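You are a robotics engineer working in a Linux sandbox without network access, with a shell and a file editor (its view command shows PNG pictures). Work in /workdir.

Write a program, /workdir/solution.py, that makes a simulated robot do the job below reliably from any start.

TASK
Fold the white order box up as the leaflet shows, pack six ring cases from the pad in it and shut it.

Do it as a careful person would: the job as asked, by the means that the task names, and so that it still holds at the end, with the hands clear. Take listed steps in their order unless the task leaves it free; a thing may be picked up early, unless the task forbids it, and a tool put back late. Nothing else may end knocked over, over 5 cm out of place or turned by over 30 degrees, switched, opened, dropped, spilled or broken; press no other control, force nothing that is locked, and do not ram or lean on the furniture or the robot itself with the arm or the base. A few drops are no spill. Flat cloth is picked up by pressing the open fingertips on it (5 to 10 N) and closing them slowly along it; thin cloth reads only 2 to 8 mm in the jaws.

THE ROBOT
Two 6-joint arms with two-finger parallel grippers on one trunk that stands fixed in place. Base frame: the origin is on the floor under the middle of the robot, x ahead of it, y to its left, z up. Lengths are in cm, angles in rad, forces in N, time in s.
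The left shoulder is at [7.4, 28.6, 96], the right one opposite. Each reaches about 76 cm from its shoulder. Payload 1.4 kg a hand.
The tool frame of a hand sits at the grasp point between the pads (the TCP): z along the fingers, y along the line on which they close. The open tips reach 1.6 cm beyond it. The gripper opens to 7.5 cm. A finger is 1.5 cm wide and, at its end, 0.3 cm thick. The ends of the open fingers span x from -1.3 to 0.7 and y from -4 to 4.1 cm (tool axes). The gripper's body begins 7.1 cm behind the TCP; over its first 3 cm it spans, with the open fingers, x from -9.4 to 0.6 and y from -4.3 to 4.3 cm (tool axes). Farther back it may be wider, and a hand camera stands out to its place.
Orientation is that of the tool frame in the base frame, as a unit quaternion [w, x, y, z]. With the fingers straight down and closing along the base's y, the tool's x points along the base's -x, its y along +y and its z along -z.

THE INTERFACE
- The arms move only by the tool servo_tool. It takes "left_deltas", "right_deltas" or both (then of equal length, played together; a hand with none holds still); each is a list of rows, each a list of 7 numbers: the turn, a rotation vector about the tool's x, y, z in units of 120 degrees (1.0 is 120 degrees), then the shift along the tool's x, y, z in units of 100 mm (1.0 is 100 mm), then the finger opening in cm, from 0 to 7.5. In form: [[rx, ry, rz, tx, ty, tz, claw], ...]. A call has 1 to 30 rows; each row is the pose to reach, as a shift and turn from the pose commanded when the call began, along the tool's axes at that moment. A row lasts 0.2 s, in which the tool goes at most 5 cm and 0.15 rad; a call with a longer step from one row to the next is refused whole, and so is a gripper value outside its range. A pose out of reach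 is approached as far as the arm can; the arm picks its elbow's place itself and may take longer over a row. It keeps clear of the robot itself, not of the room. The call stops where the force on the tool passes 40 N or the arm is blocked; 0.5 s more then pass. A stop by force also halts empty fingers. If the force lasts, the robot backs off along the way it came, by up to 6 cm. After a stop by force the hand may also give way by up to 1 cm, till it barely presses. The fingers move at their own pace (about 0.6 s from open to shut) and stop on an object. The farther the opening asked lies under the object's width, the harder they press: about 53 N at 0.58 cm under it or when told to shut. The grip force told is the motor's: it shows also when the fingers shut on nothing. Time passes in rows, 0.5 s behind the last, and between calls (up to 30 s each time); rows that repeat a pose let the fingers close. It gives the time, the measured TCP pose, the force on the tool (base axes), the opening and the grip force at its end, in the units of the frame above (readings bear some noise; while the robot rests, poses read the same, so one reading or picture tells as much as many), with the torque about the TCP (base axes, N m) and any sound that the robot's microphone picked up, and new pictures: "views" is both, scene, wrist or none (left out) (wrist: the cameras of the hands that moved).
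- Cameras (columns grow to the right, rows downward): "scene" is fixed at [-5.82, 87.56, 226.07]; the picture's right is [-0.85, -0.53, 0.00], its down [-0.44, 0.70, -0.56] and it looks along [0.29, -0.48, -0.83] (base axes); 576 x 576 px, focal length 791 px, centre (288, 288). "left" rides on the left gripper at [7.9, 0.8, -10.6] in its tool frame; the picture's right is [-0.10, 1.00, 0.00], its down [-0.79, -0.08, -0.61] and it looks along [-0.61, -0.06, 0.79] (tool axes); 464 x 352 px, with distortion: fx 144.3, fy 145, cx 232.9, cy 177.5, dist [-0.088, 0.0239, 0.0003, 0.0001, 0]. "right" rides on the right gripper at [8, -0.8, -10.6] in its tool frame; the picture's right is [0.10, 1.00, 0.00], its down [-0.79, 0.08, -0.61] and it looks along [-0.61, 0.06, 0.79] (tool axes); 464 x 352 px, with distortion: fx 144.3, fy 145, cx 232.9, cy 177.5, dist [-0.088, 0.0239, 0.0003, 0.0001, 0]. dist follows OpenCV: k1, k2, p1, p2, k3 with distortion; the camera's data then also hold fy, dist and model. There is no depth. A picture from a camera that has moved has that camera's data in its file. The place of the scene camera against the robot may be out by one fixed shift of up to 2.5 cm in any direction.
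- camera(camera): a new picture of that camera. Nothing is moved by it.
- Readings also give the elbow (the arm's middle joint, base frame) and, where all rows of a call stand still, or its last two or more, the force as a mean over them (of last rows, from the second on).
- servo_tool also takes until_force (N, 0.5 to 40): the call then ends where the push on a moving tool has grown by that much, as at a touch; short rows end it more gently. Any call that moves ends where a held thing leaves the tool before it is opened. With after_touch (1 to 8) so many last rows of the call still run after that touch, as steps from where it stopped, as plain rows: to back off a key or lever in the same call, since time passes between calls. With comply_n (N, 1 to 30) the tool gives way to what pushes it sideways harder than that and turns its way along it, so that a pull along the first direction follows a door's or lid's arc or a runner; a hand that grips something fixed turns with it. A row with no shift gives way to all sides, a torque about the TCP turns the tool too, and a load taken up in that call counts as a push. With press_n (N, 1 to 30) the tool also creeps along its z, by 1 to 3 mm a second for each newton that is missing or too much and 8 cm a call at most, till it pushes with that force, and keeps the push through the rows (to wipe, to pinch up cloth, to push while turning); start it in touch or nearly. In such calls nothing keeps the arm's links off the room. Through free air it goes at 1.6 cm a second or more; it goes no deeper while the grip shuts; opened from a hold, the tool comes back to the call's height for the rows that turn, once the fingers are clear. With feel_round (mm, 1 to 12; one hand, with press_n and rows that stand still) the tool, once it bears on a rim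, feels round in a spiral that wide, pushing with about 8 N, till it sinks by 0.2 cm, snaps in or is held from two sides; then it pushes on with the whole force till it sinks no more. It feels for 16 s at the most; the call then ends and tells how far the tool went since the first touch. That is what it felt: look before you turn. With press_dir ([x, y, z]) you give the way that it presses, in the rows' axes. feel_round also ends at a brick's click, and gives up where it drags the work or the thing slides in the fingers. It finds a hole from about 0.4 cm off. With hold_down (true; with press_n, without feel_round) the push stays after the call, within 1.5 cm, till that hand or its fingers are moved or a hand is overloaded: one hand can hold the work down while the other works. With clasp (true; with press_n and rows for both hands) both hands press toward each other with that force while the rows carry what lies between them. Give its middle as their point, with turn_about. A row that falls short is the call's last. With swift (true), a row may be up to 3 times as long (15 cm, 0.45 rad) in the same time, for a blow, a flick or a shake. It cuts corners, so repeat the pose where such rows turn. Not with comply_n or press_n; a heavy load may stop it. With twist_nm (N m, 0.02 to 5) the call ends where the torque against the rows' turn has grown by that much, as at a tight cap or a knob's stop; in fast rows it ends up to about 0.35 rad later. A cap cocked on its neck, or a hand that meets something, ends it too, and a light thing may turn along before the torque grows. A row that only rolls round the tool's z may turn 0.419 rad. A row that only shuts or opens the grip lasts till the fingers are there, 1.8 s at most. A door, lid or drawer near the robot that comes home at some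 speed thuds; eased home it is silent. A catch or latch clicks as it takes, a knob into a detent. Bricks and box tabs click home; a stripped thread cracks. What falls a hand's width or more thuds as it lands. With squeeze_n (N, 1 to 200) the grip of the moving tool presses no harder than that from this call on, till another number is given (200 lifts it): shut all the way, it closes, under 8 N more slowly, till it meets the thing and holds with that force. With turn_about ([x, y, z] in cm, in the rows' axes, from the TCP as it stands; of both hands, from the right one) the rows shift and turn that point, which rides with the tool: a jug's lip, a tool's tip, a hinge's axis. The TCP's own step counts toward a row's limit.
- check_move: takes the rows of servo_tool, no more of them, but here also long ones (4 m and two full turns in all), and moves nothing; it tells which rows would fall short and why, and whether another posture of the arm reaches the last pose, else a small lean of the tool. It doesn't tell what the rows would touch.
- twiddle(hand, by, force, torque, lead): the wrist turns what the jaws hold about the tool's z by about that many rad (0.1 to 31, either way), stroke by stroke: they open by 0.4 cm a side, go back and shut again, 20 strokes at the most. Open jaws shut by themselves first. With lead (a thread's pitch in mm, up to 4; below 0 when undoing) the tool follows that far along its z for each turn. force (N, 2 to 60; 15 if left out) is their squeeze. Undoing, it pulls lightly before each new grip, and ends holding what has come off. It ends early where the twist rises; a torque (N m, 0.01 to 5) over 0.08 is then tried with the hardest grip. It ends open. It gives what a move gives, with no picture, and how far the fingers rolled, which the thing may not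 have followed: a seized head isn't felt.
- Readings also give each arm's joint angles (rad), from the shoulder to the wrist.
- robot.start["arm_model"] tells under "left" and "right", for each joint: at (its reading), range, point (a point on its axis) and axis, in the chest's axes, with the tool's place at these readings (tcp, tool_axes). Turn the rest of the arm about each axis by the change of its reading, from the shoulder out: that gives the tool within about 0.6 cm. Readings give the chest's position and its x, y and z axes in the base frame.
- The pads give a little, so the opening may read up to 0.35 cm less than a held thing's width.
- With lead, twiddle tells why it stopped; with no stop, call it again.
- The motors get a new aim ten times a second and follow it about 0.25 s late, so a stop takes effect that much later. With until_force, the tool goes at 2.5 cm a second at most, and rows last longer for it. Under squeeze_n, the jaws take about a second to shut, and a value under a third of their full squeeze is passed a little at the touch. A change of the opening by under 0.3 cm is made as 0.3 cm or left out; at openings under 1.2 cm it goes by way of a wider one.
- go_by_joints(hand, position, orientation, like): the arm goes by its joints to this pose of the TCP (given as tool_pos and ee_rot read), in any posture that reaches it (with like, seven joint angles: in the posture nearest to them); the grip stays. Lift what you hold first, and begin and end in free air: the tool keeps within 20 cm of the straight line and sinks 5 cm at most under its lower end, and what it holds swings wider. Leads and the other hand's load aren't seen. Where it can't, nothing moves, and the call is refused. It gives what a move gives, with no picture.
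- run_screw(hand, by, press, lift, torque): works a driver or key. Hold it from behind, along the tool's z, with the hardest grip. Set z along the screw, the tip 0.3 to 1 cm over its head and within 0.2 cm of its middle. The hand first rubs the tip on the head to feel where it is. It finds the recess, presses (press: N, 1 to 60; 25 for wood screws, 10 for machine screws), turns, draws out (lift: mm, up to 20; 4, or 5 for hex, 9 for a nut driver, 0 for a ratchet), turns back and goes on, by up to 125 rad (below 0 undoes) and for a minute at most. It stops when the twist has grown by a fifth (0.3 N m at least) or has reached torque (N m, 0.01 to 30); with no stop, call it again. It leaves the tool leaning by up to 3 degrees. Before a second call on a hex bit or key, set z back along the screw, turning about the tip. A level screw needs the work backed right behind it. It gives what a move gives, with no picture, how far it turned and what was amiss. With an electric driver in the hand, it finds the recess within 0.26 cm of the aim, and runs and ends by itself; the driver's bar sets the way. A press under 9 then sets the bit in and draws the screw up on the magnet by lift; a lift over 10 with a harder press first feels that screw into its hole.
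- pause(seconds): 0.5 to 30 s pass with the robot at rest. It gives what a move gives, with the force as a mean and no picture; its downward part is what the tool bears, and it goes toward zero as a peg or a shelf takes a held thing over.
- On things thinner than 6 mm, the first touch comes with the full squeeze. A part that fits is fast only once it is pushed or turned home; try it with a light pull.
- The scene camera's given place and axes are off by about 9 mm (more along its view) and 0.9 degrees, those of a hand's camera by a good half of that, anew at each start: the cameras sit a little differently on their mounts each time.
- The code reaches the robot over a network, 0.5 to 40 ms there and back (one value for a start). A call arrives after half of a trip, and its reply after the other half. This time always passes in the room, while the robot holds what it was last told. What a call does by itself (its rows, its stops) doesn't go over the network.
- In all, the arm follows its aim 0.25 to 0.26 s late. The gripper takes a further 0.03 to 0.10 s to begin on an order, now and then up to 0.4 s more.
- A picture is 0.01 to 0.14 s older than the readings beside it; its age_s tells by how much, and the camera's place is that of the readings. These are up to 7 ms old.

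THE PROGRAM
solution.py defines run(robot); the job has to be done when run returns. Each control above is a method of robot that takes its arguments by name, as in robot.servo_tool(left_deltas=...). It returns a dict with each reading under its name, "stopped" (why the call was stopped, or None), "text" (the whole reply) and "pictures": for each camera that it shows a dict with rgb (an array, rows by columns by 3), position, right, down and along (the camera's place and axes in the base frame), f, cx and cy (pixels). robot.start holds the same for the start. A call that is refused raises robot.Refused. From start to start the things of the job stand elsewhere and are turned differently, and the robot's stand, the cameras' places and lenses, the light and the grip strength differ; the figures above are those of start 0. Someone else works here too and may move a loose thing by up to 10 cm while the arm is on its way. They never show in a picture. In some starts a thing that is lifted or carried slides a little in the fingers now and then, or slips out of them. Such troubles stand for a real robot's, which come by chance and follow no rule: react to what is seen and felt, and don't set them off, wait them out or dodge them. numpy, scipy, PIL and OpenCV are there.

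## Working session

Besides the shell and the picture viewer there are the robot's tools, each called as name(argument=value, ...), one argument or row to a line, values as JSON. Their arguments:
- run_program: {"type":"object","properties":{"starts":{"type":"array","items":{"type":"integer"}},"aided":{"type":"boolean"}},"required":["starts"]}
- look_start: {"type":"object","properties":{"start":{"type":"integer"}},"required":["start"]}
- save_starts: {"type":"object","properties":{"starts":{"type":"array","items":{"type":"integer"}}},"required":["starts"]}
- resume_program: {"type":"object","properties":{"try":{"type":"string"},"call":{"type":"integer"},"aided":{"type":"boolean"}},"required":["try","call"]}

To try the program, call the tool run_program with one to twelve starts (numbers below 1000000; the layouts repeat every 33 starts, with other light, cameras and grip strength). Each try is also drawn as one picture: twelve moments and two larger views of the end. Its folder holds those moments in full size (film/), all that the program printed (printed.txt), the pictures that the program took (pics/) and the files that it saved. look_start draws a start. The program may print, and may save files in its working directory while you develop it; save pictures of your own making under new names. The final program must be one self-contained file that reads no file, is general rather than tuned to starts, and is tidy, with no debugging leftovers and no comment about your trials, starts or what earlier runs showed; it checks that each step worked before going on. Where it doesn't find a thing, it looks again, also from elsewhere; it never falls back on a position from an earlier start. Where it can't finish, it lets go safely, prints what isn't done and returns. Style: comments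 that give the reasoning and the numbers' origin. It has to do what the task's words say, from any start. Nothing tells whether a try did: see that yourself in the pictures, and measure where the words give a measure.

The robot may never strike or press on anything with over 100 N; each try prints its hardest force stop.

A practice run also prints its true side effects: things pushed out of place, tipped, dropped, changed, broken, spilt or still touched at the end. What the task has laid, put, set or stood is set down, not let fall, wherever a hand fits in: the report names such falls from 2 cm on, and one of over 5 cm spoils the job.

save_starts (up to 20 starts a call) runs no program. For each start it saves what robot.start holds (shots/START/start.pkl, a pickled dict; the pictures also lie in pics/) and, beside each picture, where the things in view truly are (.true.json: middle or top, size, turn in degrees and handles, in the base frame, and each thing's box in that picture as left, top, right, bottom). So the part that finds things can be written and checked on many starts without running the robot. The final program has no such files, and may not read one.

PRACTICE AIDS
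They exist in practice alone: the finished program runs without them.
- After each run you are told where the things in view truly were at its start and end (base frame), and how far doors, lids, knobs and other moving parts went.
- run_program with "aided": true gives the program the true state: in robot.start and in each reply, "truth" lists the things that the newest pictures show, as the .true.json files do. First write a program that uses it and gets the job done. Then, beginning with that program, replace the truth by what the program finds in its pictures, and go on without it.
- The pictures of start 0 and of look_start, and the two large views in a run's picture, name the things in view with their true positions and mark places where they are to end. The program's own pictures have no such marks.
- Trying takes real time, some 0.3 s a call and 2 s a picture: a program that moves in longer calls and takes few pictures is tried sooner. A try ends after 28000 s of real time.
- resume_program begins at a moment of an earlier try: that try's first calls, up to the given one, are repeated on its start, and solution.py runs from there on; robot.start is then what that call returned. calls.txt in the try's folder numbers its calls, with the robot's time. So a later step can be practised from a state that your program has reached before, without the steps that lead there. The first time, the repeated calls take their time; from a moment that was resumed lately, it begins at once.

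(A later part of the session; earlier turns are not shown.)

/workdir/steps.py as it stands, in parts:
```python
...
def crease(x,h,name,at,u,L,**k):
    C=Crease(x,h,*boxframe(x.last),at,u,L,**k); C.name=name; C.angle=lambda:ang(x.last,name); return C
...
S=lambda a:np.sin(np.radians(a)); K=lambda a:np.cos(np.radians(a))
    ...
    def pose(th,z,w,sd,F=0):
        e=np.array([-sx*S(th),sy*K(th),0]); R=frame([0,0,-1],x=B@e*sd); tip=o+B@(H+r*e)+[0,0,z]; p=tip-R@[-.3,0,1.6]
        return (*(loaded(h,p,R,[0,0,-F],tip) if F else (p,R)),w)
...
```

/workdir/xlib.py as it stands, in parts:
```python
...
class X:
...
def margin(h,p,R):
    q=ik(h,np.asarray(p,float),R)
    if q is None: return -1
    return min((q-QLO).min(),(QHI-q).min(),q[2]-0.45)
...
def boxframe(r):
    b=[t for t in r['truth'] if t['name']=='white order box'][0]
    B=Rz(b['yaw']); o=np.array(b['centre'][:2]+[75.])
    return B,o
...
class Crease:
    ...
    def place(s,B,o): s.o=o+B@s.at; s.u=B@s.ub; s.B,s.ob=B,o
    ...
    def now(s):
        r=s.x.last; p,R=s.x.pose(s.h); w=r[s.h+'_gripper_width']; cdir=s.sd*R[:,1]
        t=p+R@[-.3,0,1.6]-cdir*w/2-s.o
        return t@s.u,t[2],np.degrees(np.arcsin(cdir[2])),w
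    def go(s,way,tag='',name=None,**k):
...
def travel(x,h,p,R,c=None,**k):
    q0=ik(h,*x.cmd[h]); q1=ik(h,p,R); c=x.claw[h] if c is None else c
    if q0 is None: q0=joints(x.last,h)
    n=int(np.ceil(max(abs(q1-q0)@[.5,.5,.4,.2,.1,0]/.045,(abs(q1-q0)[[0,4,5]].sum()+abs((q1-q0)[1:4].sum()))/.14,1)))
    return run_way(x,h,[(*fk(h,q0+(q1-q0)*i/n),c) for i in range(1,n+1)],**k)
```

View /workdir/start0/pics/000_scene.png

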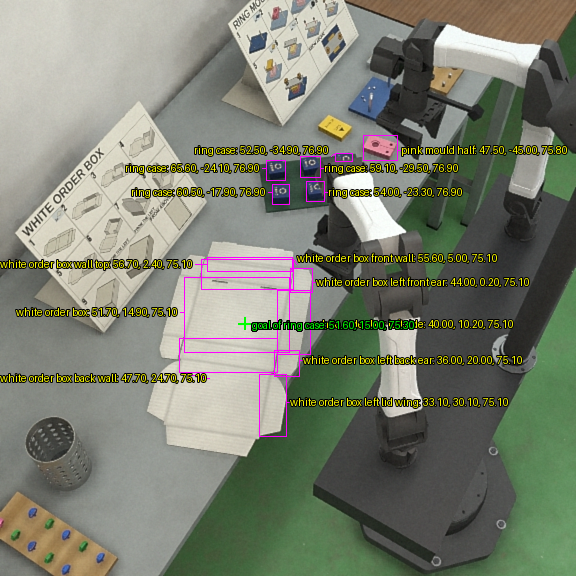

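```bash
cd /workdir; cat runs/036_start11/printed.txt | head -50; ls runs; cat shots/11/pics/000_scene.true.json | python3 -m json.tool | tr -d ' \n' | sed 's/},{/},\n{/g'
```

```text
left side -1
edge t 5.8 u 1.16 z 0.52 al -5.1 w 4.54 Fz 3.9 g 1.5 ang 0.0 moved [0. 0.]
close t 7.3 u 1.42 z 0.24 al -3.3 w 4.00 Fz 15.8 g 0.1 ang 0.0 moved [-0.1 -0.1]
pivot t 10.3 u 1.26 z 0.21 al 29.6 w 3.92 Fz 13.7 g 0.0 ang 0.0 moved [-0.1 -0.1]
open t 11.8 u -0.77 z 1.33 al 0.5 w 7.49 Fz -0.6 g 0.1 ang 0.0 moved [0.1 0.1]
erect t 17.5 u 0.33 z 4.95 al 0.1 w 0.00 Fz 1.3 g 43.0 ang 0.0 moved [0.2 0. ]
fail t 18.4 u -1.56 z 3.93 al 0.3 w 7.45 Fz -0.3 g 0.0 ang 0.0 moved [0.2 0. ]
edge t 20.9 u 1.02 z 0.58 al -5.6 w 4.57 Fz 3.0 g 0.9 ang 0.0 moved [0. 0.]
close t 22.4 u 1.29 z 0.23 al -3.3 w 4.03 Fz 16.1 g 0.1 ang 0.0 moved [-0.1  0. ]
pivot t 25.4 u 1.10 z 0.21 al 29.3 w 4.00 Fz 14.0 g 0.0 ang 0.0 moved [-0.1  0. ]
open t 26.9 u -0.94 z 1.29 al 0.4 w 7.49 Fz 0.0 g 0.1 ang 0.0 moved [0.1 0.1]
erect t 32.7 u 0.65 z 5.20 al 0.2 w 0.00 Fz 1.1 g 42.5 ang -0.0 moved [0.5 0.1]
fail t 33.7 u -1.22 z 3.90 al 0.6 w 7.45 Fz -0.9 g 0.1 ang -0.0 moved [0.5 0.1]
edge t 36.2 u 1.25 z 0.49 al -4.8 w 4.61 Fz 5.0 g 1.6 ang -0.0 moved [0. 0.]
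close t 37.7 u 1.74 z 0.20 al -3.1 w 4.03 Fz 17.1 g 0.0 ang -0.0 moved [0. 0.]
pivot t 40.6 u 1.51 z 0.22 al 29.4 w 4.00 Fz 14.0 g 0.1 ang -0.0 moved [0. 0.]
open t 42.2 u -0.51 z 1.39 al 0.5 w 7.49 Fz -0.5 g 0.0 ang 0.0 moved [0.1 0.1]
erect t 47.8 u 0.10 z 4.98 al 0.1 w 0.00 Fz -0.1 g 42.3 ang -0.0 moved [0.1 0. ]
fail t 48.7 u -1.72 z 3.82 al 0.4 w 7.49 Fz 0.3 g 0.1 ang -0.0 moved [0.1 0. ]
carry t 52.5 u 8.18 z 4.77 al 0.7 w 0.00 Fz 0.0 g 42.4 ang -0.0 moved [ 9.3 -1.9]
Traceback (most recent call last):
  File "solution.py", line 321, in run
    fold(x,h,'left side',(-10.15,0),(-1,0),4.93,170,(Rz(-10),np.array([38.5,14,75])))
    ~~~~^^^^^^^^^^^^^^^^^^^^^^^^^^^^^^^^^^^^^^^^^^^^^^^^^^^^^^^^^^^^^^^^^^^^^^^^^^^^^
  File "solution.py", line 297, in fold
    overbend(C,top)
    ~~~~~~~~^^^^^^^
  File "solution.py", line 278, in overbend
    while margin(h,*lean(al)[:2])<.03: al-=2
                    ~~~~^^^^
  File "solution.py", line 277, in <lambda>
    lean=lambda b:P(-r*S(b),r*K(b),b,0,0,F=4*S(b)/S(40))
                  ~^^^^^^^^^^^^^^^^^^^^^^^^^^^^^^^^^^^^^
  File "solution.py", line 145, in pose
    if F: p,R=loaded(s.h,p,R,-F*ez-H*s.u,mid-cdir*on*(w/2+.15))
              ~~~~~~^^^^^^^^^^^^^^^^^^^^^^^^^^^^^^^^^^^^^^^^^^^
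  File "solution.py", line 117, in loaded
    if q is None: raise ValueError('reach %s'%p)
                  ^^^^^^^^^^^^^^^^^^^^^^^^^^^^^^
ValueError: reach [41.9  11.26 80.  ]
003_start0
004_start11
005_start11
006_start11
007_start11
008_start11
009_start11
010_start11
011_start11
012_start11
013_start11
014_start11
015_start11
016_start11
017_start11
018_start11
019_start11
020_start11
021_start7
022_start7
023_start7
024_start7
025_start7
026_start7
027_start7
028_start7
029_start7
030_start11
031_start11
032_start11
033_start11
034_start11
035_start11
036_start11
{"time_s":0.0,"things":[{"name":"whiteorderbox","centre":[46.7,11.7,75.1],"size":[20.3,16.3,0.3],"yaw":11.0,"tilt":0,"foot_top_z":[75.0,75.3],"box":[208,280,349,368]},
{"name":"ringcase","centre":[47.0,-24.7,76.9],"size":[4.0,4.0,2.6],"yaw":-17.0,"tilt":0,"foot_top_z":[75.6,78.2],"box":[342,191,369,215]},
{"name":"whiteorderboxinside","top":[46.6,11.8,75.3],"size":[17.6,12.6],"yaw":11.0},
{"name":"ringcase","centre":[44.4,-32.8,76.9],"size":[4.0,4.0,2.6],"yaw":-22.0,"tilt":0,"foot_top_z":[75.6,78.2],"box":[372,176,392,184]},
{"name":"ringcase","centre":[49.6,-16.6,76.9],"size":[4.0,4.0,2.6],"yaw":-14.0,"tilt":0,"foot_top_z":[75.6,78.2],"box":[315,208,343,233]},
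{"name":"ringcase","centre":[42.0,-14.2,76.9],"size":[4.0,4.0,2.6],"yaw":-21.0,"tilt":0,"foot_top_z":[75.6,78.2],"box":[346,223,375,250]},
{"name":"ringcase","centre":[36.8,-30.4,76.9],"size":[4.0,4.0,2.6],"yaw":-15.0,"tilt":0,"foot_top_z":[75.6,78.2]},
{"name":"ringcase","centre":[39.4,-22.3,76.9],"size":[4.0,4.0,2.6],"yaw":-13.0,"tilt":0,"foot_top_z":[75.6,78.2],"box":[373,206,398,231]},
{"name":"whiteorderboxleftfrontear","centre":[36.4,-1.3,75.1],"handles":[[37.8,-3.4,75.1]],"moves":"turns","axis":[-0.98,-0.2,0.0],"pivot":[35.8,1.5,75.1],"now":-0.0,"shut_open":[90.0,0.0],"box":[350,278,378,303]},
{"name":"whiteorderboxleftside","centre":[34.3,9.2,75.1],"moves":"turns","axis":[-0.2,0.98,0.0],"pivot":[36.7,9.7,75.1],"now":0.0,"shut_open":[90.0,0.0],"box":[331,299,376,373]},
{"name":"whiteorderboxleftbackear","centre":[32.2,19.6,75.1],"handles":[[32.8,21.8,75.1]],"moves":"turns","axis":[0.98,0.2,0.0],"pivot":[32.7,16.9,75.1],"now":0.0,"shut_open":[90.0,0.0],"box":[326,366,361,400]},
{"name":"whiteorderboxfrontwall","centre":[48.7,1.3,75.1],"moves":"turns","axis":[-0.98,-0.2,0.0],"pivot":[48.3,3.7,75.1],"now":-0.0,"shut_open":[90.0,0.0],"box":[239,263,354,298]},
{"name":"whiteorderboxwalltop","centre":[49.3,-1.5,75.1],"moves":"turns","axis":[-0.98,-0.2,0.0],"pivot":[49.2,-1.1,75.1],"now":0.0,"shut_open":[90.0,0.0],"box":[249,261,352,280]},
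{"name":"whiteorderboxinnerwall","centre":[49.8,-4.2,75.1],"handles":[[50.1,-5.7,75.1]],"moves":"turns","axis":[-0.98,-0.2,0.0],"pivot":[49.4,-1.8,75.1],"now":0.0,"shut_open":[90.0,0.0],"box":[250,247,354,277]},
{"name":"pad","centre":[43.2,-23.5,75.3],"size":[15.6,25.0,0.6],"yaw":-18.0,"tilt":0,"foot_top_z":[75.0,75.6],"box":[302,191,407,261]},
{"name":"whiteorderboxbackwall","centre":[44.6,22.1,75.1],"moves":"turns","axis":[0.98,0.2,0.0],"pivot":[45.1,19.7,75.1],"now":-0.0,"shut_open":[90.0,0.0],"box":[197,344,331,393]}]}
```

```bash
cd /workdir; cat >> steps.py <<'EOF'
def lift(C,F=16,amax=30,a0=-2.5,a=.2,sq=.5,dal=3,st=7):
    x=C.x; P=C.pose; h=C.h; L=C.L
    C.place(*boxframe(x.last)); th=C.angle(); e=L*K(th); w=e-a; ap=-9
    O=lambda u,z,al,w,F=0,on=-1,H=0:P(u,z,al,w,-1,F=F,on=on,H=H)
    way=[O(e+1.2,z,ap,w) for z in(3,1.5,1.5,.8,.2)]+[O(e+1.2,0,ap,w,2.5)]+[O(e+u,0,ap,w,2.5,H=3) for u in(.4,-.4,-.6,-.6)]
    C.go(way,'edge'); u,z,al,w0=C.now(); e=u+w0*K(al)
    way=[O(e,0,al,w,f*F,on,H=1.5) for al,f,on in((-6.5,.4,-.5),(-4,.7,0),(a0,1,.3))]+[O(e,0,a0,w-sq,F,.3,H=1)]*2
    C.go(way,'close'); u,z,al,w0=C.now(); a=L*K(th)-w0; u-=a
    C.go([P(u+a*K(t)-.15*S(t),.15+a*S(t)+.15*K(t),t-dal,w-sq,F=F) for t in list(np.arange(dal,amax+dal,st))+[amax+dal]*6],'pivot')
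    C.go([P(u+a*K(amax),.3+a*S(amax),amax,w+.6,F=F/3),P(u,.8,amax-7,6,F=2),P(u-1,.8,amax/2,7.5),P(u-1.5,1.5,0,7.5),P(u-1.5,4,0,7.5)],'open')
EOF
cat > exp13.py <<'EOF'
def run(robot):
    x=X(robot); h='left'
    x.last=robot.camera(camera='scene'); x.last={**robot.start,**x.last}
    for name,at,u,L in(('left side',(-10.15,0),(-1,0),4.93),('left lid wing',(-9.76,22),(-1,0),4.14),('lid flap',(0,28.35),(0,1),4.0),('right side',(10.15,0),(1,0),4.93),('inner wall',(0,-13.75),(0,-1),4.8)):
        try:
            C=crease(x,h,name,at,u,L); print(name,C.sd,margin(h,*C.pose(0,.3,30,4)[:2]))
            if min(margin(h,*C.pose(0,.3,a,4)[:2]) for a in(-9,30))<0.02: continue
            travel(x,h,*C.pose(0,10,0,7.5),views='both')
            lift(C)
            C.go([C.pose(0,10,0,7.5)],'',views='scene')
        except Exception as e: print(name,repr(e))
EOF
cat xlib.py steps.py exp13.py > solution.py
```

```text
(no output)
```

run_program(
  starts=[11,12,32,7],
  aided=true,
)

```text
start 11: the program ran to its end; ended at 41 s after 19 calls; force stops 0; side effects: none; picture: runs/037_start11/film.png
truly, at the start (base frame, cm): white order box middle [46.7, 11.7, 75.1], turned 11.0 degrees; ring case middle [47.0, -24.7, 76.9], turned -17.0 degrees; white order box inside top [46.6, 11.8, 75.3], turned 11.0 degrees; ring case middle [44.4, -32.8, 76.9], turned -22.0 degrees; ring case middle [49.6, -16.6, 76.9], turned -14.0 degrees; ring case middle [42.0, -14.2, 76.9], turned -21.0 degrees; ring case middle [36.8, -30.4, 76.9], turned -15.0 degrees; ring case middle [39.4, -22.3, 76.9], turned -13.0 degrees; white order box left front ear middle [36.4, -1.3, 75.1], turned to -0.0 degrees (shut 90.0, open 0.0); white order box left side middle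 [34.3, 9.2, 75.1], turned to 0.0 degrees (shut 90.0, open 0.0); white order box left back ear middle [32.2, 19.6, 75.1], turned to 0.0 degrees (shut 90.0, open 0.0); white order box front wall middle [48.7, 1.3, 75.1], turned to -0.0 degrees (shut 90.0, open 0.0); white order box wall top middle [49.3, -1.5, 75.1], turned to 0.0 degrees (shut 90.0, open 0.0); white order box inner wall middle [49.8, -4.2, 75.1], turned to 0.0 degrees (shut 90.0, open 0.0); pad middle [43.2, -23.5, 75.3], turned -18.0 degrees; white order box back wall middle [44.6, 22.1, 75.1], turned to -0.0 degrees (shut 90.0, open 0.0)
truly, at the end (base frame, cm): white order box middle [48.8, 10.7, 75.1], turned 12.0 degrees; ring case middle [47.0, -24.7, 76.9], turned -17.0 degrees; white order box inside top [48.8, 10.8, 75.3], turned 12.0 degrees; ring case middle [44.4, -32.8, 76.9], turned -22.0 degrees; ring case middle [49.6, -16.6, 76.9], turned -14.0 degrees; ring case middle [42.0, -14.2, 76.9], turned -21.0 degrees; ring case middle [36.8, -30.4, 76.9], turned -15.0 degrees; ring case middle [39.4, -22.3, 76.9], turned -13.0 degrees; white order box lid flap middle [42.7, 40.4, 75.2], turned to 0.1 degrees (shut 90.0, open 0.0); white order box lid middle [44.6, 31.0, 75.1], turned to -0.0 degrees (shut 90.0, open 0.0); white order box left lid wing middle [33.2, 28.9, 75.2], turned to 0.2 degrees (shut 90.0, open 0.0); white order box right lid wing middle [55.9, 33.6, 75.2], turned to 0.1 degrees (shut 90.0, open 0.0); perforated flask middle [55.5, 62.0, 82.5], turned -90.0 degrees; white order box back wall middle [46.7, 21.1, 75.1], turned to 0.0 degrees (shut 90.0, open 0.0); white order box left back ear middle [34.4, 18.5, 75.2], turned to 0.1 degrees (shut 90.0, open 0.0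); white order box right back ear middle [59.0, 23.6, 75.2], turned to 0.0 degrees (shut 90.0, open 0.0)
truly, parts that move: white order box left front ear turns from 90 (shut) to 0 (open) degrees: -0 at the start, -0 to 0.1 on the way, 0.1 at the end; white order box left side turns from 90 (shut) to 0 (open) degrees: 0 at the start, 0 to 0.3 on the way, 0 at the end; white order box left back ear turns from 90 (shut) to 0 (open) degrees: 0 at the start, 0 to 0.1 on the way, 0.1 at the end; white order box front wall turns from 90 (shut) to 0 (open) degrees: -0 at the start, -0 to 0.1 on the way, 0.1 at the end; white order box wall top turns from 90 (shut) to 0 (open) degrees: 0 at the start, 0 to 0 on the way, -0 at the end; white order box inner wall turns from 90 (shut) to 0 (open) degrees: 0 at the start, 0 to 0 on the way, -0 at the end; white order box back wall turns from 90 (shut) to 0 (open) degrees: -0 at the start, -0 to 0.1 on the way, 0 at the end; white order box left lid wing turns from 90 (shut) to 0 (open) degrees: 0 at the start, -0.1 to 0.2 on the way, 0.2 at the end
left side -1 0.21621342343419503
edge t 5.7 u 0.30 z 1.06 al -10.7 w 4.72 Fz 1.4 g 0.5 ang -0.0 moved [1.2 0.3]
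close t 7.2 u 0.89 z 0.23 al -2.8 w 4.25 Fz 16.1 g 3.0 ang 0.3 moved [1.4 0.4]
pivot t 10.0 u 0.71 z 0.19 al 29.6 w 4.14 Fz 14.2 g 0.0 ang 0.0 moved [1.4 0.4]
open t 11.7 u -0.94 z 3.75 al 0.6 w 7.49 Fz -0.7 g 0.1 ang 0.0 moved [1.6 0.5]
left lid wing -1 0.40215957979699124
edge t 19.3 u -1.75 z 1.46 al -13.5 w 3.89 Fz 1.0 g 0.1 ang -0.0 moved [ 0.2 -0.1]
close t 20.8 u -1.30 z 0.29 al -2.5 w 3.38 Fz 17.7 g 0.0 ang -0.1 moved [ 0.2 -0.1]
pivot t 23.6 u -1.41 z 0.12 al 29.0 w 3.35 Fz 13.8 g 0.0 ang 0.1 moved [ 0.2 -0.1]
open t 25.3 u -3.12 z 3.74 al 0.5 w 7.45 Fz -1.2 g 0.1 ang 0.2 moved [0.3 0.1]
lid flap 1 0.7179828786993927
edge t 33.7 u 0.41 z 0.66 al -9.9 w 3.78 Fz 3.5 g 1.2 ang -0.1 moved [ 0.2 -1. ]
close t 35.2 u 0.74 z 0.00 al -3.0 w 3.46 Fz 16.4 g 11.1 ang 0.3 moved [ 0.2 -1. ]
pivot t 38.0 u 0.50 z 0.16 al 28.6 w 3.20 Fz 15.4 g 0.1 ang 0.1 moved [ 0.2 -1. ]
open t 39.7 u -0.75 z 3.57 al 0.3 w 7.49 Fz -2.0 g 0.0 ang 0.1 moved [ 0.2 -1.6]
right side 1 0.6755581165907323
inner wall 1 -0.21988498552515967

start 12: the program ran to its end; ended at 29 s after 13 calls; force stops 0; side effects: none; picture: runs/037_start12/film.png
truly, at the start (base frame, cm): white order box middle [51.4, 8.5, 75.1], turned 10.0 degrees; ring case middle [43.8, -23.7, 76.9], turned -122.0 degrees; white order box inside top [51.4, 8.7, 75.3], turned 10.0 degrees; ring case middle [58.9, -31.5, 76.9], turned -114.0 degrees; ring case middle [55.1, -20.5, 76.9], turned -113.0 degrees; ring case middle [62.6, -24.4, 76.9], turned -121.0 degrees; ring case middle [51.4, -27.6, 76.9], turned -117.0 degrees; ring case middle [47.5, -16.6, 76.9], turned -115.0 degrees; white order box left side middle [39.0, 6.2, 75.1], turned to 0.0 degrees (shut 90.0, open 0.0); white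 order box left front ear middle [40.9, -4.3, 75.1], turned to -0.0 degrees (shut 90.0, open 0.0); white order box left back ear middle [37.1, 16.6, 75.1], turned to 0.0 degrees (shut 90.0, open 0.0); white order box left lid wing middle [36.2, 27.1, 75.1], turned to 0.0 degrees (shut 90.0, open 0.0); pink mould half middle [42.5, -45.0, 75.8], turned -84.0 degrees; white order box front wall middle [53.3, -2.0, 75.1], turned to -0.0 degrees (shut 90.0, open 0.0); white order box back wall middle [49.5, 19.0, 75.1], turned to -0.0 degrees (shut 90.0, open 0.0); white order box wall top middle [53.8, -4.7, 75.1], turned to 0.0 degrees (shut 90.0, open 0.0)
truly, at the end (base frame, cm): white order box middle [51.3, 7.2, 75.1], turned 9.0 degrees; ring case middle [43.8, -24.7, 76.9], turned -119.0 degrees; white order box inside top [51.3, 7.4, 75.3], turned 9.0 degrees; ring case middle [59.2, -32.0, 76.9], turned -111.0 degrees; ring case middle [54.9, -21.2, 76.9], turned -110.0 degrees; ring case middle [62.6, -24.8, 76.9], turned -118.0 degrees; ring case middle [51.5, -28.3, 76.9], turned -114.0 degrees; ring case middle [47.3, -17.5, 76.9], turned -112.0 degrees; white order box lid flap middle [46.5, 37.2, 75.5], turned to 8.7 degrees (shut 90.0, open 0.0); white order box lid middle [48.0, 27.7, 75.2], turned to -0.1 degrees (shut 90.0, open 0.0); white order box left lid wing middle [36.5, 26.2, 75.2], turned to 0.1 degrees (shut 90.0, open 0.0); white order box right lid wing middle [59.4, 29.8, 75.2], turned to 0.1 degrees (shut 90.0, open 0.0); perforated flask middle [55.5, 62.0, 82.5], turned -90.0 degrees; white order box back wall middle [49.6, 17.7, 75.2], turned to 0.1 degrees (shut 90.0, open 0.0); white order box left back ear middle [37.2, 15.7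, 75.2], turned to 0.0 degrees (shut 90.0, open 0.0); white order box right back ear middle [62.1, 19.6, 75.2], turned to 0.0 degrees (shut 90.0, open 0.0)
truly, parts that move: white order box left side turns from 90 (shut) to 0 (open) degrees: 0 at the start, 0 to 0 on the way, 0 at the end; white order box left front ear turns from 90 (shut) to 0 (open) degrees: -0 at the start, -0 to -0 on the way, -0 at the end; white order box left back ear turns from 90 (shut) to 0 (open) degrees: 0 at the start, 0 to 0 on the way, 0 at the end; white order box left lid wing turns from 90 (shut) to 0 (open) degrees: 0 at the start, 0 to 0.1 on the way, 0.1 at the end; white order box front wall turns from 90 (shut) to 0 (open) degrees: -0 at the start, -0 to -0 on the way, -0 at the end; white order box back wall turns from 90 (shut) to 0 (open) degrees: -0 at the start, -0 to 0.1 on the way, 0.1 at the end; white order box wall top turns from 90 (shut) to 0 (open) degrees: 0 at the start, 0 to 0 on the way, 0 at the end; white order box lid turns from 90 (shut) to 0 (open) degrees: -0 at the start, -0.1 to -0 on the way, -0.1 at the end
left side -1 -1
left lid wing -1 0.27974094219461665
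edge t 7.2 u 0.90 z 0.62 al -6.9 w 3.94 Fz 5.1 g 1.7 ang -0.0 moved [0. 0.]
close t 8.7 u 1.22 z 0.26 al -3.3 w 3.48 Fz 16.4 g 0.1 ang 0.0 moved [0. 0.]
pivot t 11.4 u 1.13 z -0.12 al 30.0 w 3.43 Fz 12.1 g 0.0 ang 0.0 moved [0. 0.]
open t 13.2 u -0.74 z 3.79 al 0.3 w 7.46 Fz -0.3 g 0.0 ang 0.0 moved [0.1 0. ]
lid flap 1 0.5604498393730306
edge t 21.6 u 0.42 z 0.64 al -9.6 w 3.79 Fz 2.4 g 0.4 ang -0.0 moved [-0.1 -1.1]
close t 23.1 u 0.72 z -0.09 al -2.8 w 3.46 Fz 16.9 g 12.5 ang 0.1 moved [-0.1 -1.1]
pivot t 25.9 u 0.20 z 0.18 al 28.0 w 3.43 Fz 16.5 g 10.8 ang 31.2 moved [-0.1 -1.1]
open t 27.7 u -1.08 z 3.49 al 0.4 w 7.49 Fz -1.1 g 0.1 ang 8.7 moved [-0.2 -1.3]
right side 1 0.23233441308196362
inner wall 1 -0.2405622502650342

start 32: the program ran to its end; ended at 57 s after 26 calls; force stops 0; side effects: none; picture: runs/037_start32/film.png
truly, at the start (base frame, cm): white order box middle [39.9, 22.5, 75.1], turned 18.0 degrees; ring case middle [42.0, -10.2, 76.9], turned 117.0 degrees; white order box inside top [39.8, 22.7, 75.3], turned 18.0 degrees; ring case middle [49.9, -6.9, 76.9], turned 115.0 degrees; ring case middle [31.1, -6.0, 76.9], turned 116.0 degrees; ring case middle [39.0, -2.8, 76.9], turned 113.0 degrees; ring case middle [34.2, -13.4, 76.9], turned 109.0 degrees; ring case middle [46.8, 0.5, 76.9], turned 108.0 degrees; pad middle [40.5, -6.5, 75.3], turned 112.0 degrees; white order box left side middle [27.9, 18.7, 75.1], turned to 0.0 degrees (shut 90.0, open 0.0); white order box left front ear middle [31.1, 8.5, 75.1], turned to -0.0 degrees (shut 90.0, open 0.0); white order box front wall middle [43.1, 12.4, 75.1], turned to -0.0 degrees (shut 90.0, open 0.0); pink mould half middle [37.5, -30.0, 75.8], turned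 -84.0 degrees; white order box wall top middle [44.0, 9.8, 75.1], turned to 0.0 degrees (shut 90.0, open 0.0); white order box left back ear middle [24.7, 28.8, 75.1], turned to 0.0 degrees (shut 90.0, open 0.0); white order box inner wall middle [44.8, 7.1, 75.1], turned to 0.0 degrees (shut 90.0, open 0.0)
truly, at the end (base frame, cm): white order box middle [40.2, 23.6, 75.2], turned 19.0 degrees; ring case middle [42.2, -9.4, 76.9], turned 120.0 degrees; white order box inside top [40.1, 23.8, 75.3], turned 19.0 degrees; ring case middle [49.9, -5.8, 76.9], turned 118.0 degrees; ring case middle [31.1, -5.7, 76.9], turned 119.0 degrees; ring case middle [38.8, -2.1, 76.9], turned 116.0 degrees; ring case middle [34.4, -13.0, 76.9], turned 112.0 degrees; ring case middle [46.6, 1.0, 76.9], turned 110.0 degrees; white order box inner wall middle [45.4, 8.3, 75.2], turned to 0.2 degrees (shut 90.0, open 0.0); white order box wall top middle [44.5, 10.9, 75.2], turned to -0.0 degrees (shut 90.0, open 0.0); white order box front wall middle [43.6, 13.6, 75.2], turned to -0.1 degrees (shut 90.0, open 0.0); pad middle [40.5, -5.7, 75.3], turned 115.0 degrees; white order box left front ear middle [31.7, 9.4, 75.5], turned to 0.1 degrees (shut 90.0, open 0.0); white order box right front ear middle [55.6, 17.5, 75.2], turned to 0.0 degrees (shut 90.0, open 0.0); white order box left side middle [28.3, 19.6, 75.5], turned to 8.9 degrees (shut 90.0, open 0.0); white order box right side middle [52.2, 27.7, 75.2], turned to 0.0 degrees (shut 90.0, open 0.0)
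truly, parts that move: white order box left side turns from 90 (shut) to 0 (open) degrees: 0 at the start, 0 to 31.4 on the way, 8.9 at the end; white order box left front ear turns from 90 (shut) to 0 (open) degrees: -0 at the start, -0 to 0.1 on the way, 0.1 at the end; white order box front wall turns from 90 (shut) to 0 (open) degrees: -0 at the start, -0.1 to -0 on the way, -0.1 at the end; white order box wall top turns from 90 (shut) to 0 (open) degrees: 0 at the start, 0 to 0 on the way, -0 at the end; white order box left back ear turns from 90 (shut) to 0 (open) degrees: 0 at the start, 0 to 0 on the way, 0 at the end; white order box inner wall turns from 90 (shut) to 0 (open) degrees: 0 at the start, 0 to 0.2 on the way, 0.2 at the end; white order box back wall turns from 90 (shut) to 0 (open) degrees: -0 at the start, -0.1 to 0.1 on the way, 0.1 at the end; white order box left lid wing turns from 90 (shut) to 0 (open) degrees: 0 at the start, 0 to 0.1 on the way, 0.1 at the end
left side -1 0.5274203242905158
edge t 5.6 u 0.29 z 0.75 al -8.4 w 4.74 Fz 3.6 g 1.4 ang -0.0 moved [0.3 0.2]
close t 7.2 u 0.82 z 0.10 al -2.2 w 4.37 Fz 15.8 g 10.2 ang 0.0 moved [0.3 0.2]
pivot t 9.9 u 0.43 z 0.29 al 29.0 w 4.35 Fz 15.9 g 9.4 ang 31.4 moved [0.3 0.2]
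open t 11.7 u -0.73 z 3.82 al 0.2 w 7.50 Fz -0.6 g 0.1 ang 8.7 moved [0.7 0.4]
left lid wing 1 0.5677408246103202
STOP None ["left hand out of reach, approached as far as the arm can: row 1 (row 1: the arm would meet the robot's body; short by 2.5 cm and 0.052 rad)"]
edge t 19.1 u 1.73 z 9.42 al -1.0 w 3.90 Fz 1.0 g 0.1 ang 0.0 moved [0. 0.]
STOP None ["left hand out of reach, approached as far as the arm can: row 1 (row 1: the arm would meet the robot's body; short by 0.5 cm and 0.0 rad)"]
close t 19.8 u 1.56 z 6.92 al -3.0 w 3.90 Fz 0.5 g 0.0 ang 0.0 moved [0. 0.]
STOP None ["left hand out of reach, approached as far as the arm can: row 1 (row 1: the arm would meet the robot's body; short by 4.0 cm and 0.07 rad)"]
pivot t 20.6 u 1.90 z 6.81 al -3.2 w 3.39 Fz 0.0 g 0.0 ang 0.0 moved [0. 0.]
STOP stopped in row 7 (left hand): the arm was blocked (hand on something outside); the commanded pose is now the measured one ["left hand out of reach, approached as far as the arm can: row 7 (row 7: the arm would meet the robot's body; short by 0.1 cm and 0.07 rad)"]
open t 22.4 u 0.25 z 0.55 al 25.7 w 7.50 Fz 0.2 g 0.0 ang 0.1 moved [ 0.  -0.1]
STOP None ["left hand out of reach, approached as far as the arm can: row 1 (row 1: the arm would meet the robot's body; short by 0.9 cm and 0.052 rad)"]
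lid flap 1 1.0146217050135853
edge t 29.9 u 0.65 z 0.84 al -8.8 w 3.82 Fz 4.3 g 1.8 ang -0.0 moved [ 0.3 -0.7]
close t 31.9 u 0.82 z 0.25 al -3.0 w 3.71 Fz 17.7 g 23.6 ang 0.3 moved [ 0.3 -0.7]
pivot t 34.7 u 0.52 z 0.37 al 29.0 w 3.60 Fz 16.8 g 16.1 ang 32.7 moved [ 0.3 -0.7]
open t 36.5 u -1.06 z 3.77 al -0.2 w 7.50 Fz -1.3 g 0.0 ang 11.4 moved [ 0.3 -0.7]
right side 1 1.02743556352619
right side ValueError('reach [54.22 27.   76.95]')
inner wall -1 1.1200184031595015
WARNING margin left -1
edge t 50.0 u 0.68 z 1.53 al -9.5 w 4.61 Fz 3.6 g 1.3 ang -0.0 moved [-0.6  1.1]
close t 51.6 u 1.43 z 0.55 al -1.5 w 4.08 Fz 17.8 g 0.0 ang -0.0 moved [-0.6  1.2]
pivot t 54.4 u 1.14 z 0.22 al 29.2 w 4.03 Fz 14.7 g 0.0 ang 0.1 moved [-0.6  1.2]
open t 56.3 u -0.71 z 3.95 al 0.1 w 7.49 Fz -0.6 g 0.1 ang 0.2 moved [-0.7  1.5]

start 7: the program ran to its end; ended at 43 s after 19 calls; force stops 0; side effects: none; picture: runs/037_start7/film.png
truly, at the start (base frame, cm): white order box middle [41.9, 16.0, 75.1], turned -8.0 degrees; ring case middle [40.6, -24.7, 76.9], turned 99.0 degrees; white order box inside top [41.9, 16.2, 75.3], turned -8.0 degrees; ring case middle [48.9, -23.0, 76.9], turned 107.0 degrees; ring case middle [57.2, -21.2, 76.9], turned 105.0 degrees; ring case middle [55.5, -13.4, 76.9], turned 98.0 degrees; ring case middle [38.9, -16.9, 76.9], turned 106.0 degrees; ring case middle [47.2, -15.1, 76.9], turned 103.0 degrees; white order box left front ear middle [27.9, 7.2, 75.1], turned to -0.0 degrees (shut 90.0, open 0.0); white order box left side middle [29.4, 17.8, 75.1], turned to 0.0 degrees (shut 90.0, open 0.0); white order box front wall middle [40.4, 5.5, 75.1], turned to -0.0 degrees (shut 90.0, open 0.0); white order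 box wall top middle [40.0, 2.7, 75.1], turned to 0.0 degrees (shut 90.0, open 0.0); white order box inner wall middle [39.6, 0.0, 75.1], turned to 0.0 degrees (shut 90.0, open 0.0); white order box left back ear middle [30.9, 28.3, 75.1], turned to 0.0 degrees (shut 90.0, open 0.0); white order box back wall middle [43.4, 26.5, 75.1], turned to -0.0 degrees (shut 90.0, open 0.0); white order box right front ear middle [52.8, 3.6, 75.1], turned to -0.0 degrees (shut 90.0, open 0.0)
truly, at the end (base frame, cm): white order box middle [44.7, 13.8, 75.2], turned -8.0 degrees; ring case middle [40.6, -24.7, 76.9], turned 99.0 degrees; white order box inside top [44.7, 13.9, 75.3], turned -8.0 degrees; ring case middle [48.9, -23.0, 76.9], turned 107.0 degrees; ring case middle [57.2, -21.2, 76.9], turned 105.0 degrees; ring case middle [55.5, -13.4, 76.9], turned 98.0 degrees; ring case middle [38.9, -16.9, 76.9], turned 106.0 degrees; ring case middle [47.2, -15.1, 76.9], turned 103.0 degrees; white order box lid flap middle [48.7, 43.9, 75.2], turned to 0.1 degrees (shut 90.0, open 0.0); perforated flask middle [55.5, 62.0, 82.5], turned -90.0 degrees; white order box lid middle [47.4, 34.3, 75.1], turned to 0.0 degrees (shut 90.0, open 0.0); white order box left lid wing middle [36.0, 36.2, 75.2], turned to 0.1 degrees (shut 90.0, open 0.0); white order box right lid wing middle [58.9, 33.1, 75.2], turned to 0.1 degrees (shut 90.0, open 0.0); white order box back wall middle [46.1, 24.3, 75.2], turned to -0.0 degrees (shut 90.0, open 0.0); white order box left back ear middle [33.6, 25.9, 75.6], turned to 0.0 degrees (shut 90.0, open 0.0); white order box right back ear middle [58.6, 22.6, 75.2], turned to 0.0 degrees (shut 90.0, open 0.0)
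truly, parts that move: white order box left front ear turns from 90 (shut) to 0 (open) degrees: -0 at the start, -0 to -0 on the way, 0 at the end; white order box left side turns from 90 (shut) to 0 (open) degrees: 0 at the start, 0 to 33.1 on the way, 10.4 at the end; white order box front wall turns from 90 (shut) to 0 (open) degrees: -0 at the start, -0 to 0.1 on the way, 0.1 at the end; white order box wall top turns from 90 (shut) to 0 (open) degrees: 0 at the start, 0 to 0 on the way, 0 at the end; white order box inner wall turns from 90 (shut) to 0 (open) degrees: 0 at the start, 0 to 0 on the way, -0 at the end; white order box left back ear turns from 90 (shut) to 0 (open) degrees: 0 at the start, 0 to 0 on the way, 0 at the end; white order box back wall turns from 90 (shut) to 0 (open) degrees: -0 at the start, -0.1 to 0.1 on the way, -0 at the end; white order box right front ear turns from 90 (shut) to 0 (open) degrees: -0 at the start, -0 to -0 on the way, -0 at the end
left side -1 0.38622722805575727
edge t 5.9 u -0.03 z 1.38 al -12.9 w 4.70 Fz -0.3 g 0.5 ang -0.0 moved [2.1 0. ]
close t 7.5 u 0.30 z 0.25 al -3.0 w 4.37 Fz 16.0 g 8.5 ang 0.9 moved [2.3 0. ]
pivot t 10.2 u 0.11 z -0.06 al 29.7 w 4.34 Fz 14.2 g 8.2 ang 33.1 moved [2.3 0. ]
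open t 11.9 u -1.56 z 3.73 al -0.1 w 7.48 Fz -1.7 g 0.0 ang 10.4 moved [2.5 0.1]
left lid wing 1 0.2858239852714015
edge t 20.8 u 0.15 z 0.61 al -8.6 w 4.00 Fz 4.3 g 1.7 ang -0.0 moved [ 0.2 -0.1]
close t 22.3 u 0.87 z 0.09 al -3.3 w 3.58 Fz 15.3 g 5.2 ang 0.6 moved [ 0.3 -0.1]
pivot t 25.0 u 0.72 z -0.06 al 29.2 w 3.42 Fz 13.2 g 0.0 ang 0.1 moved [ 0.3 -0.1]
open t 26.7 u -0.59 z 3.81 al 0.0 w 7.45 Fz 0.0 g 0.1 ang 0.1 moved [ 0.5 -0.2]
lid flap 1 0.8717346038818636
edge t 36.1 u 0.62 z 0.74 al -10.8 w 3.78 Fz 3.2 g 0.1 ang -0.0 moved [-0.2 -1.8]
close t 37.7 u 0.96 z -0.14 al -2.8 w 3.47 Fz 17.0 g 11.3 ang 0.0 moved [-0.2 -1.9]
pivot t 40.4 u 0.49 z 0.17 al 28.4 w 3.19 Fz 15.8 g 0.0 ang 0.1 moved [-0.2 -1.8]
open t 42.4 u -1.10 z 3.53 al -0.1 w 7.50 Fz 0.3 g 0.1 ang 0.1 moved [-0.2 -2.1]
right side -1 0.35793596942045514
inner wall -1 0.8582082990355979
```

```bash
cd /workdir
cat > exp14.py <<'EOF'
def lift6(C,F=16,amax=9,da=0,a=.5,off=.9,w1=1.2,H=0,dal=None,st=7):
    x=C.x; P=C.pose; h=C.h; L=C.L
    C.place(*boxframe(x.last)); th=C.angle(); e=L*K(th); w=e+w1; hh=.3+L*S(th)*0
    A=lambda w:-np.degrees(np.arcsin(hh/w))+da
    O=lambda z,w,F=0,u=0:P(e+off+u,z,A(w),w,-1,F=F,on=0,H=H if F else 0)
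    way=[O(z,w) for z in(2.5,1.5,1.5,.7,.1)]+[O(0,w,f*F) for f in(.35,.7,1,1)]
    C.go(way,'down')
    w2=e-a
    r=C.go([O(0,w2,F,-(w-w2)/2)]*3,'close'); g=r[h+'_grasp_force']
    u,z,al,w0=C.now(); a=e-w0; u-=a; dal=-al
    r=C.go([P(u+a*K(t)-.15*S(t),.15+a*S(t)+.15*K(t),t-dal,w2,F=F) for t in list(np.arange(dal,amax,st))+[amax]*6],'pivot')
    print('RES',C.name,dict(F=F,da=da,a=round(e-w2,1),off=off,w1=w1,H=H),'g',g,r[h+'_grasp_force'],'ang',C.angle())
    C.go([P(u+a*K(amax),.3+a*S(amax),amax-dal,w2+1,F=F/3),P(u-.5,1,0,6),P(u-1,2,0,7)],'')
def run(robot):
    x=X(robot); h='left'
    x.last=robot.camera(camera='scene'); x.last={**robot.start,**x.last}
    for name,at,u,L in(('left side',(-10.15,0),(-1,0),4.93),('lid flap',(0,28.35),(0,1),4.0)):
        C=crease(x,h,name,at,u,L); print(name,C.sd,margin(h,*C.pose(0,.3,30,4)[:2]))
        if min(margin(h,*C.pose(0,.3,a,4)[:2]) for a in(-9,30))<0.02: continue
        travel(x,h,*C.pose(0,10,0,7.5),views='both')
        for k in({},{'da':-2},{'da':2},{'F':12},{'a':.9},{'a':.2},{'w1':2.2},{'H':2},{'off':1.5,'w1':1.2},{'F':12,'a':.9,'da':-1}):
            lift6(C,**k)
        C.go([C.pose(0,10,0,7.5)],'')
EOF
cat xlib.py steps.py exp14.py > solution.py
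```

```text
(no output)
```

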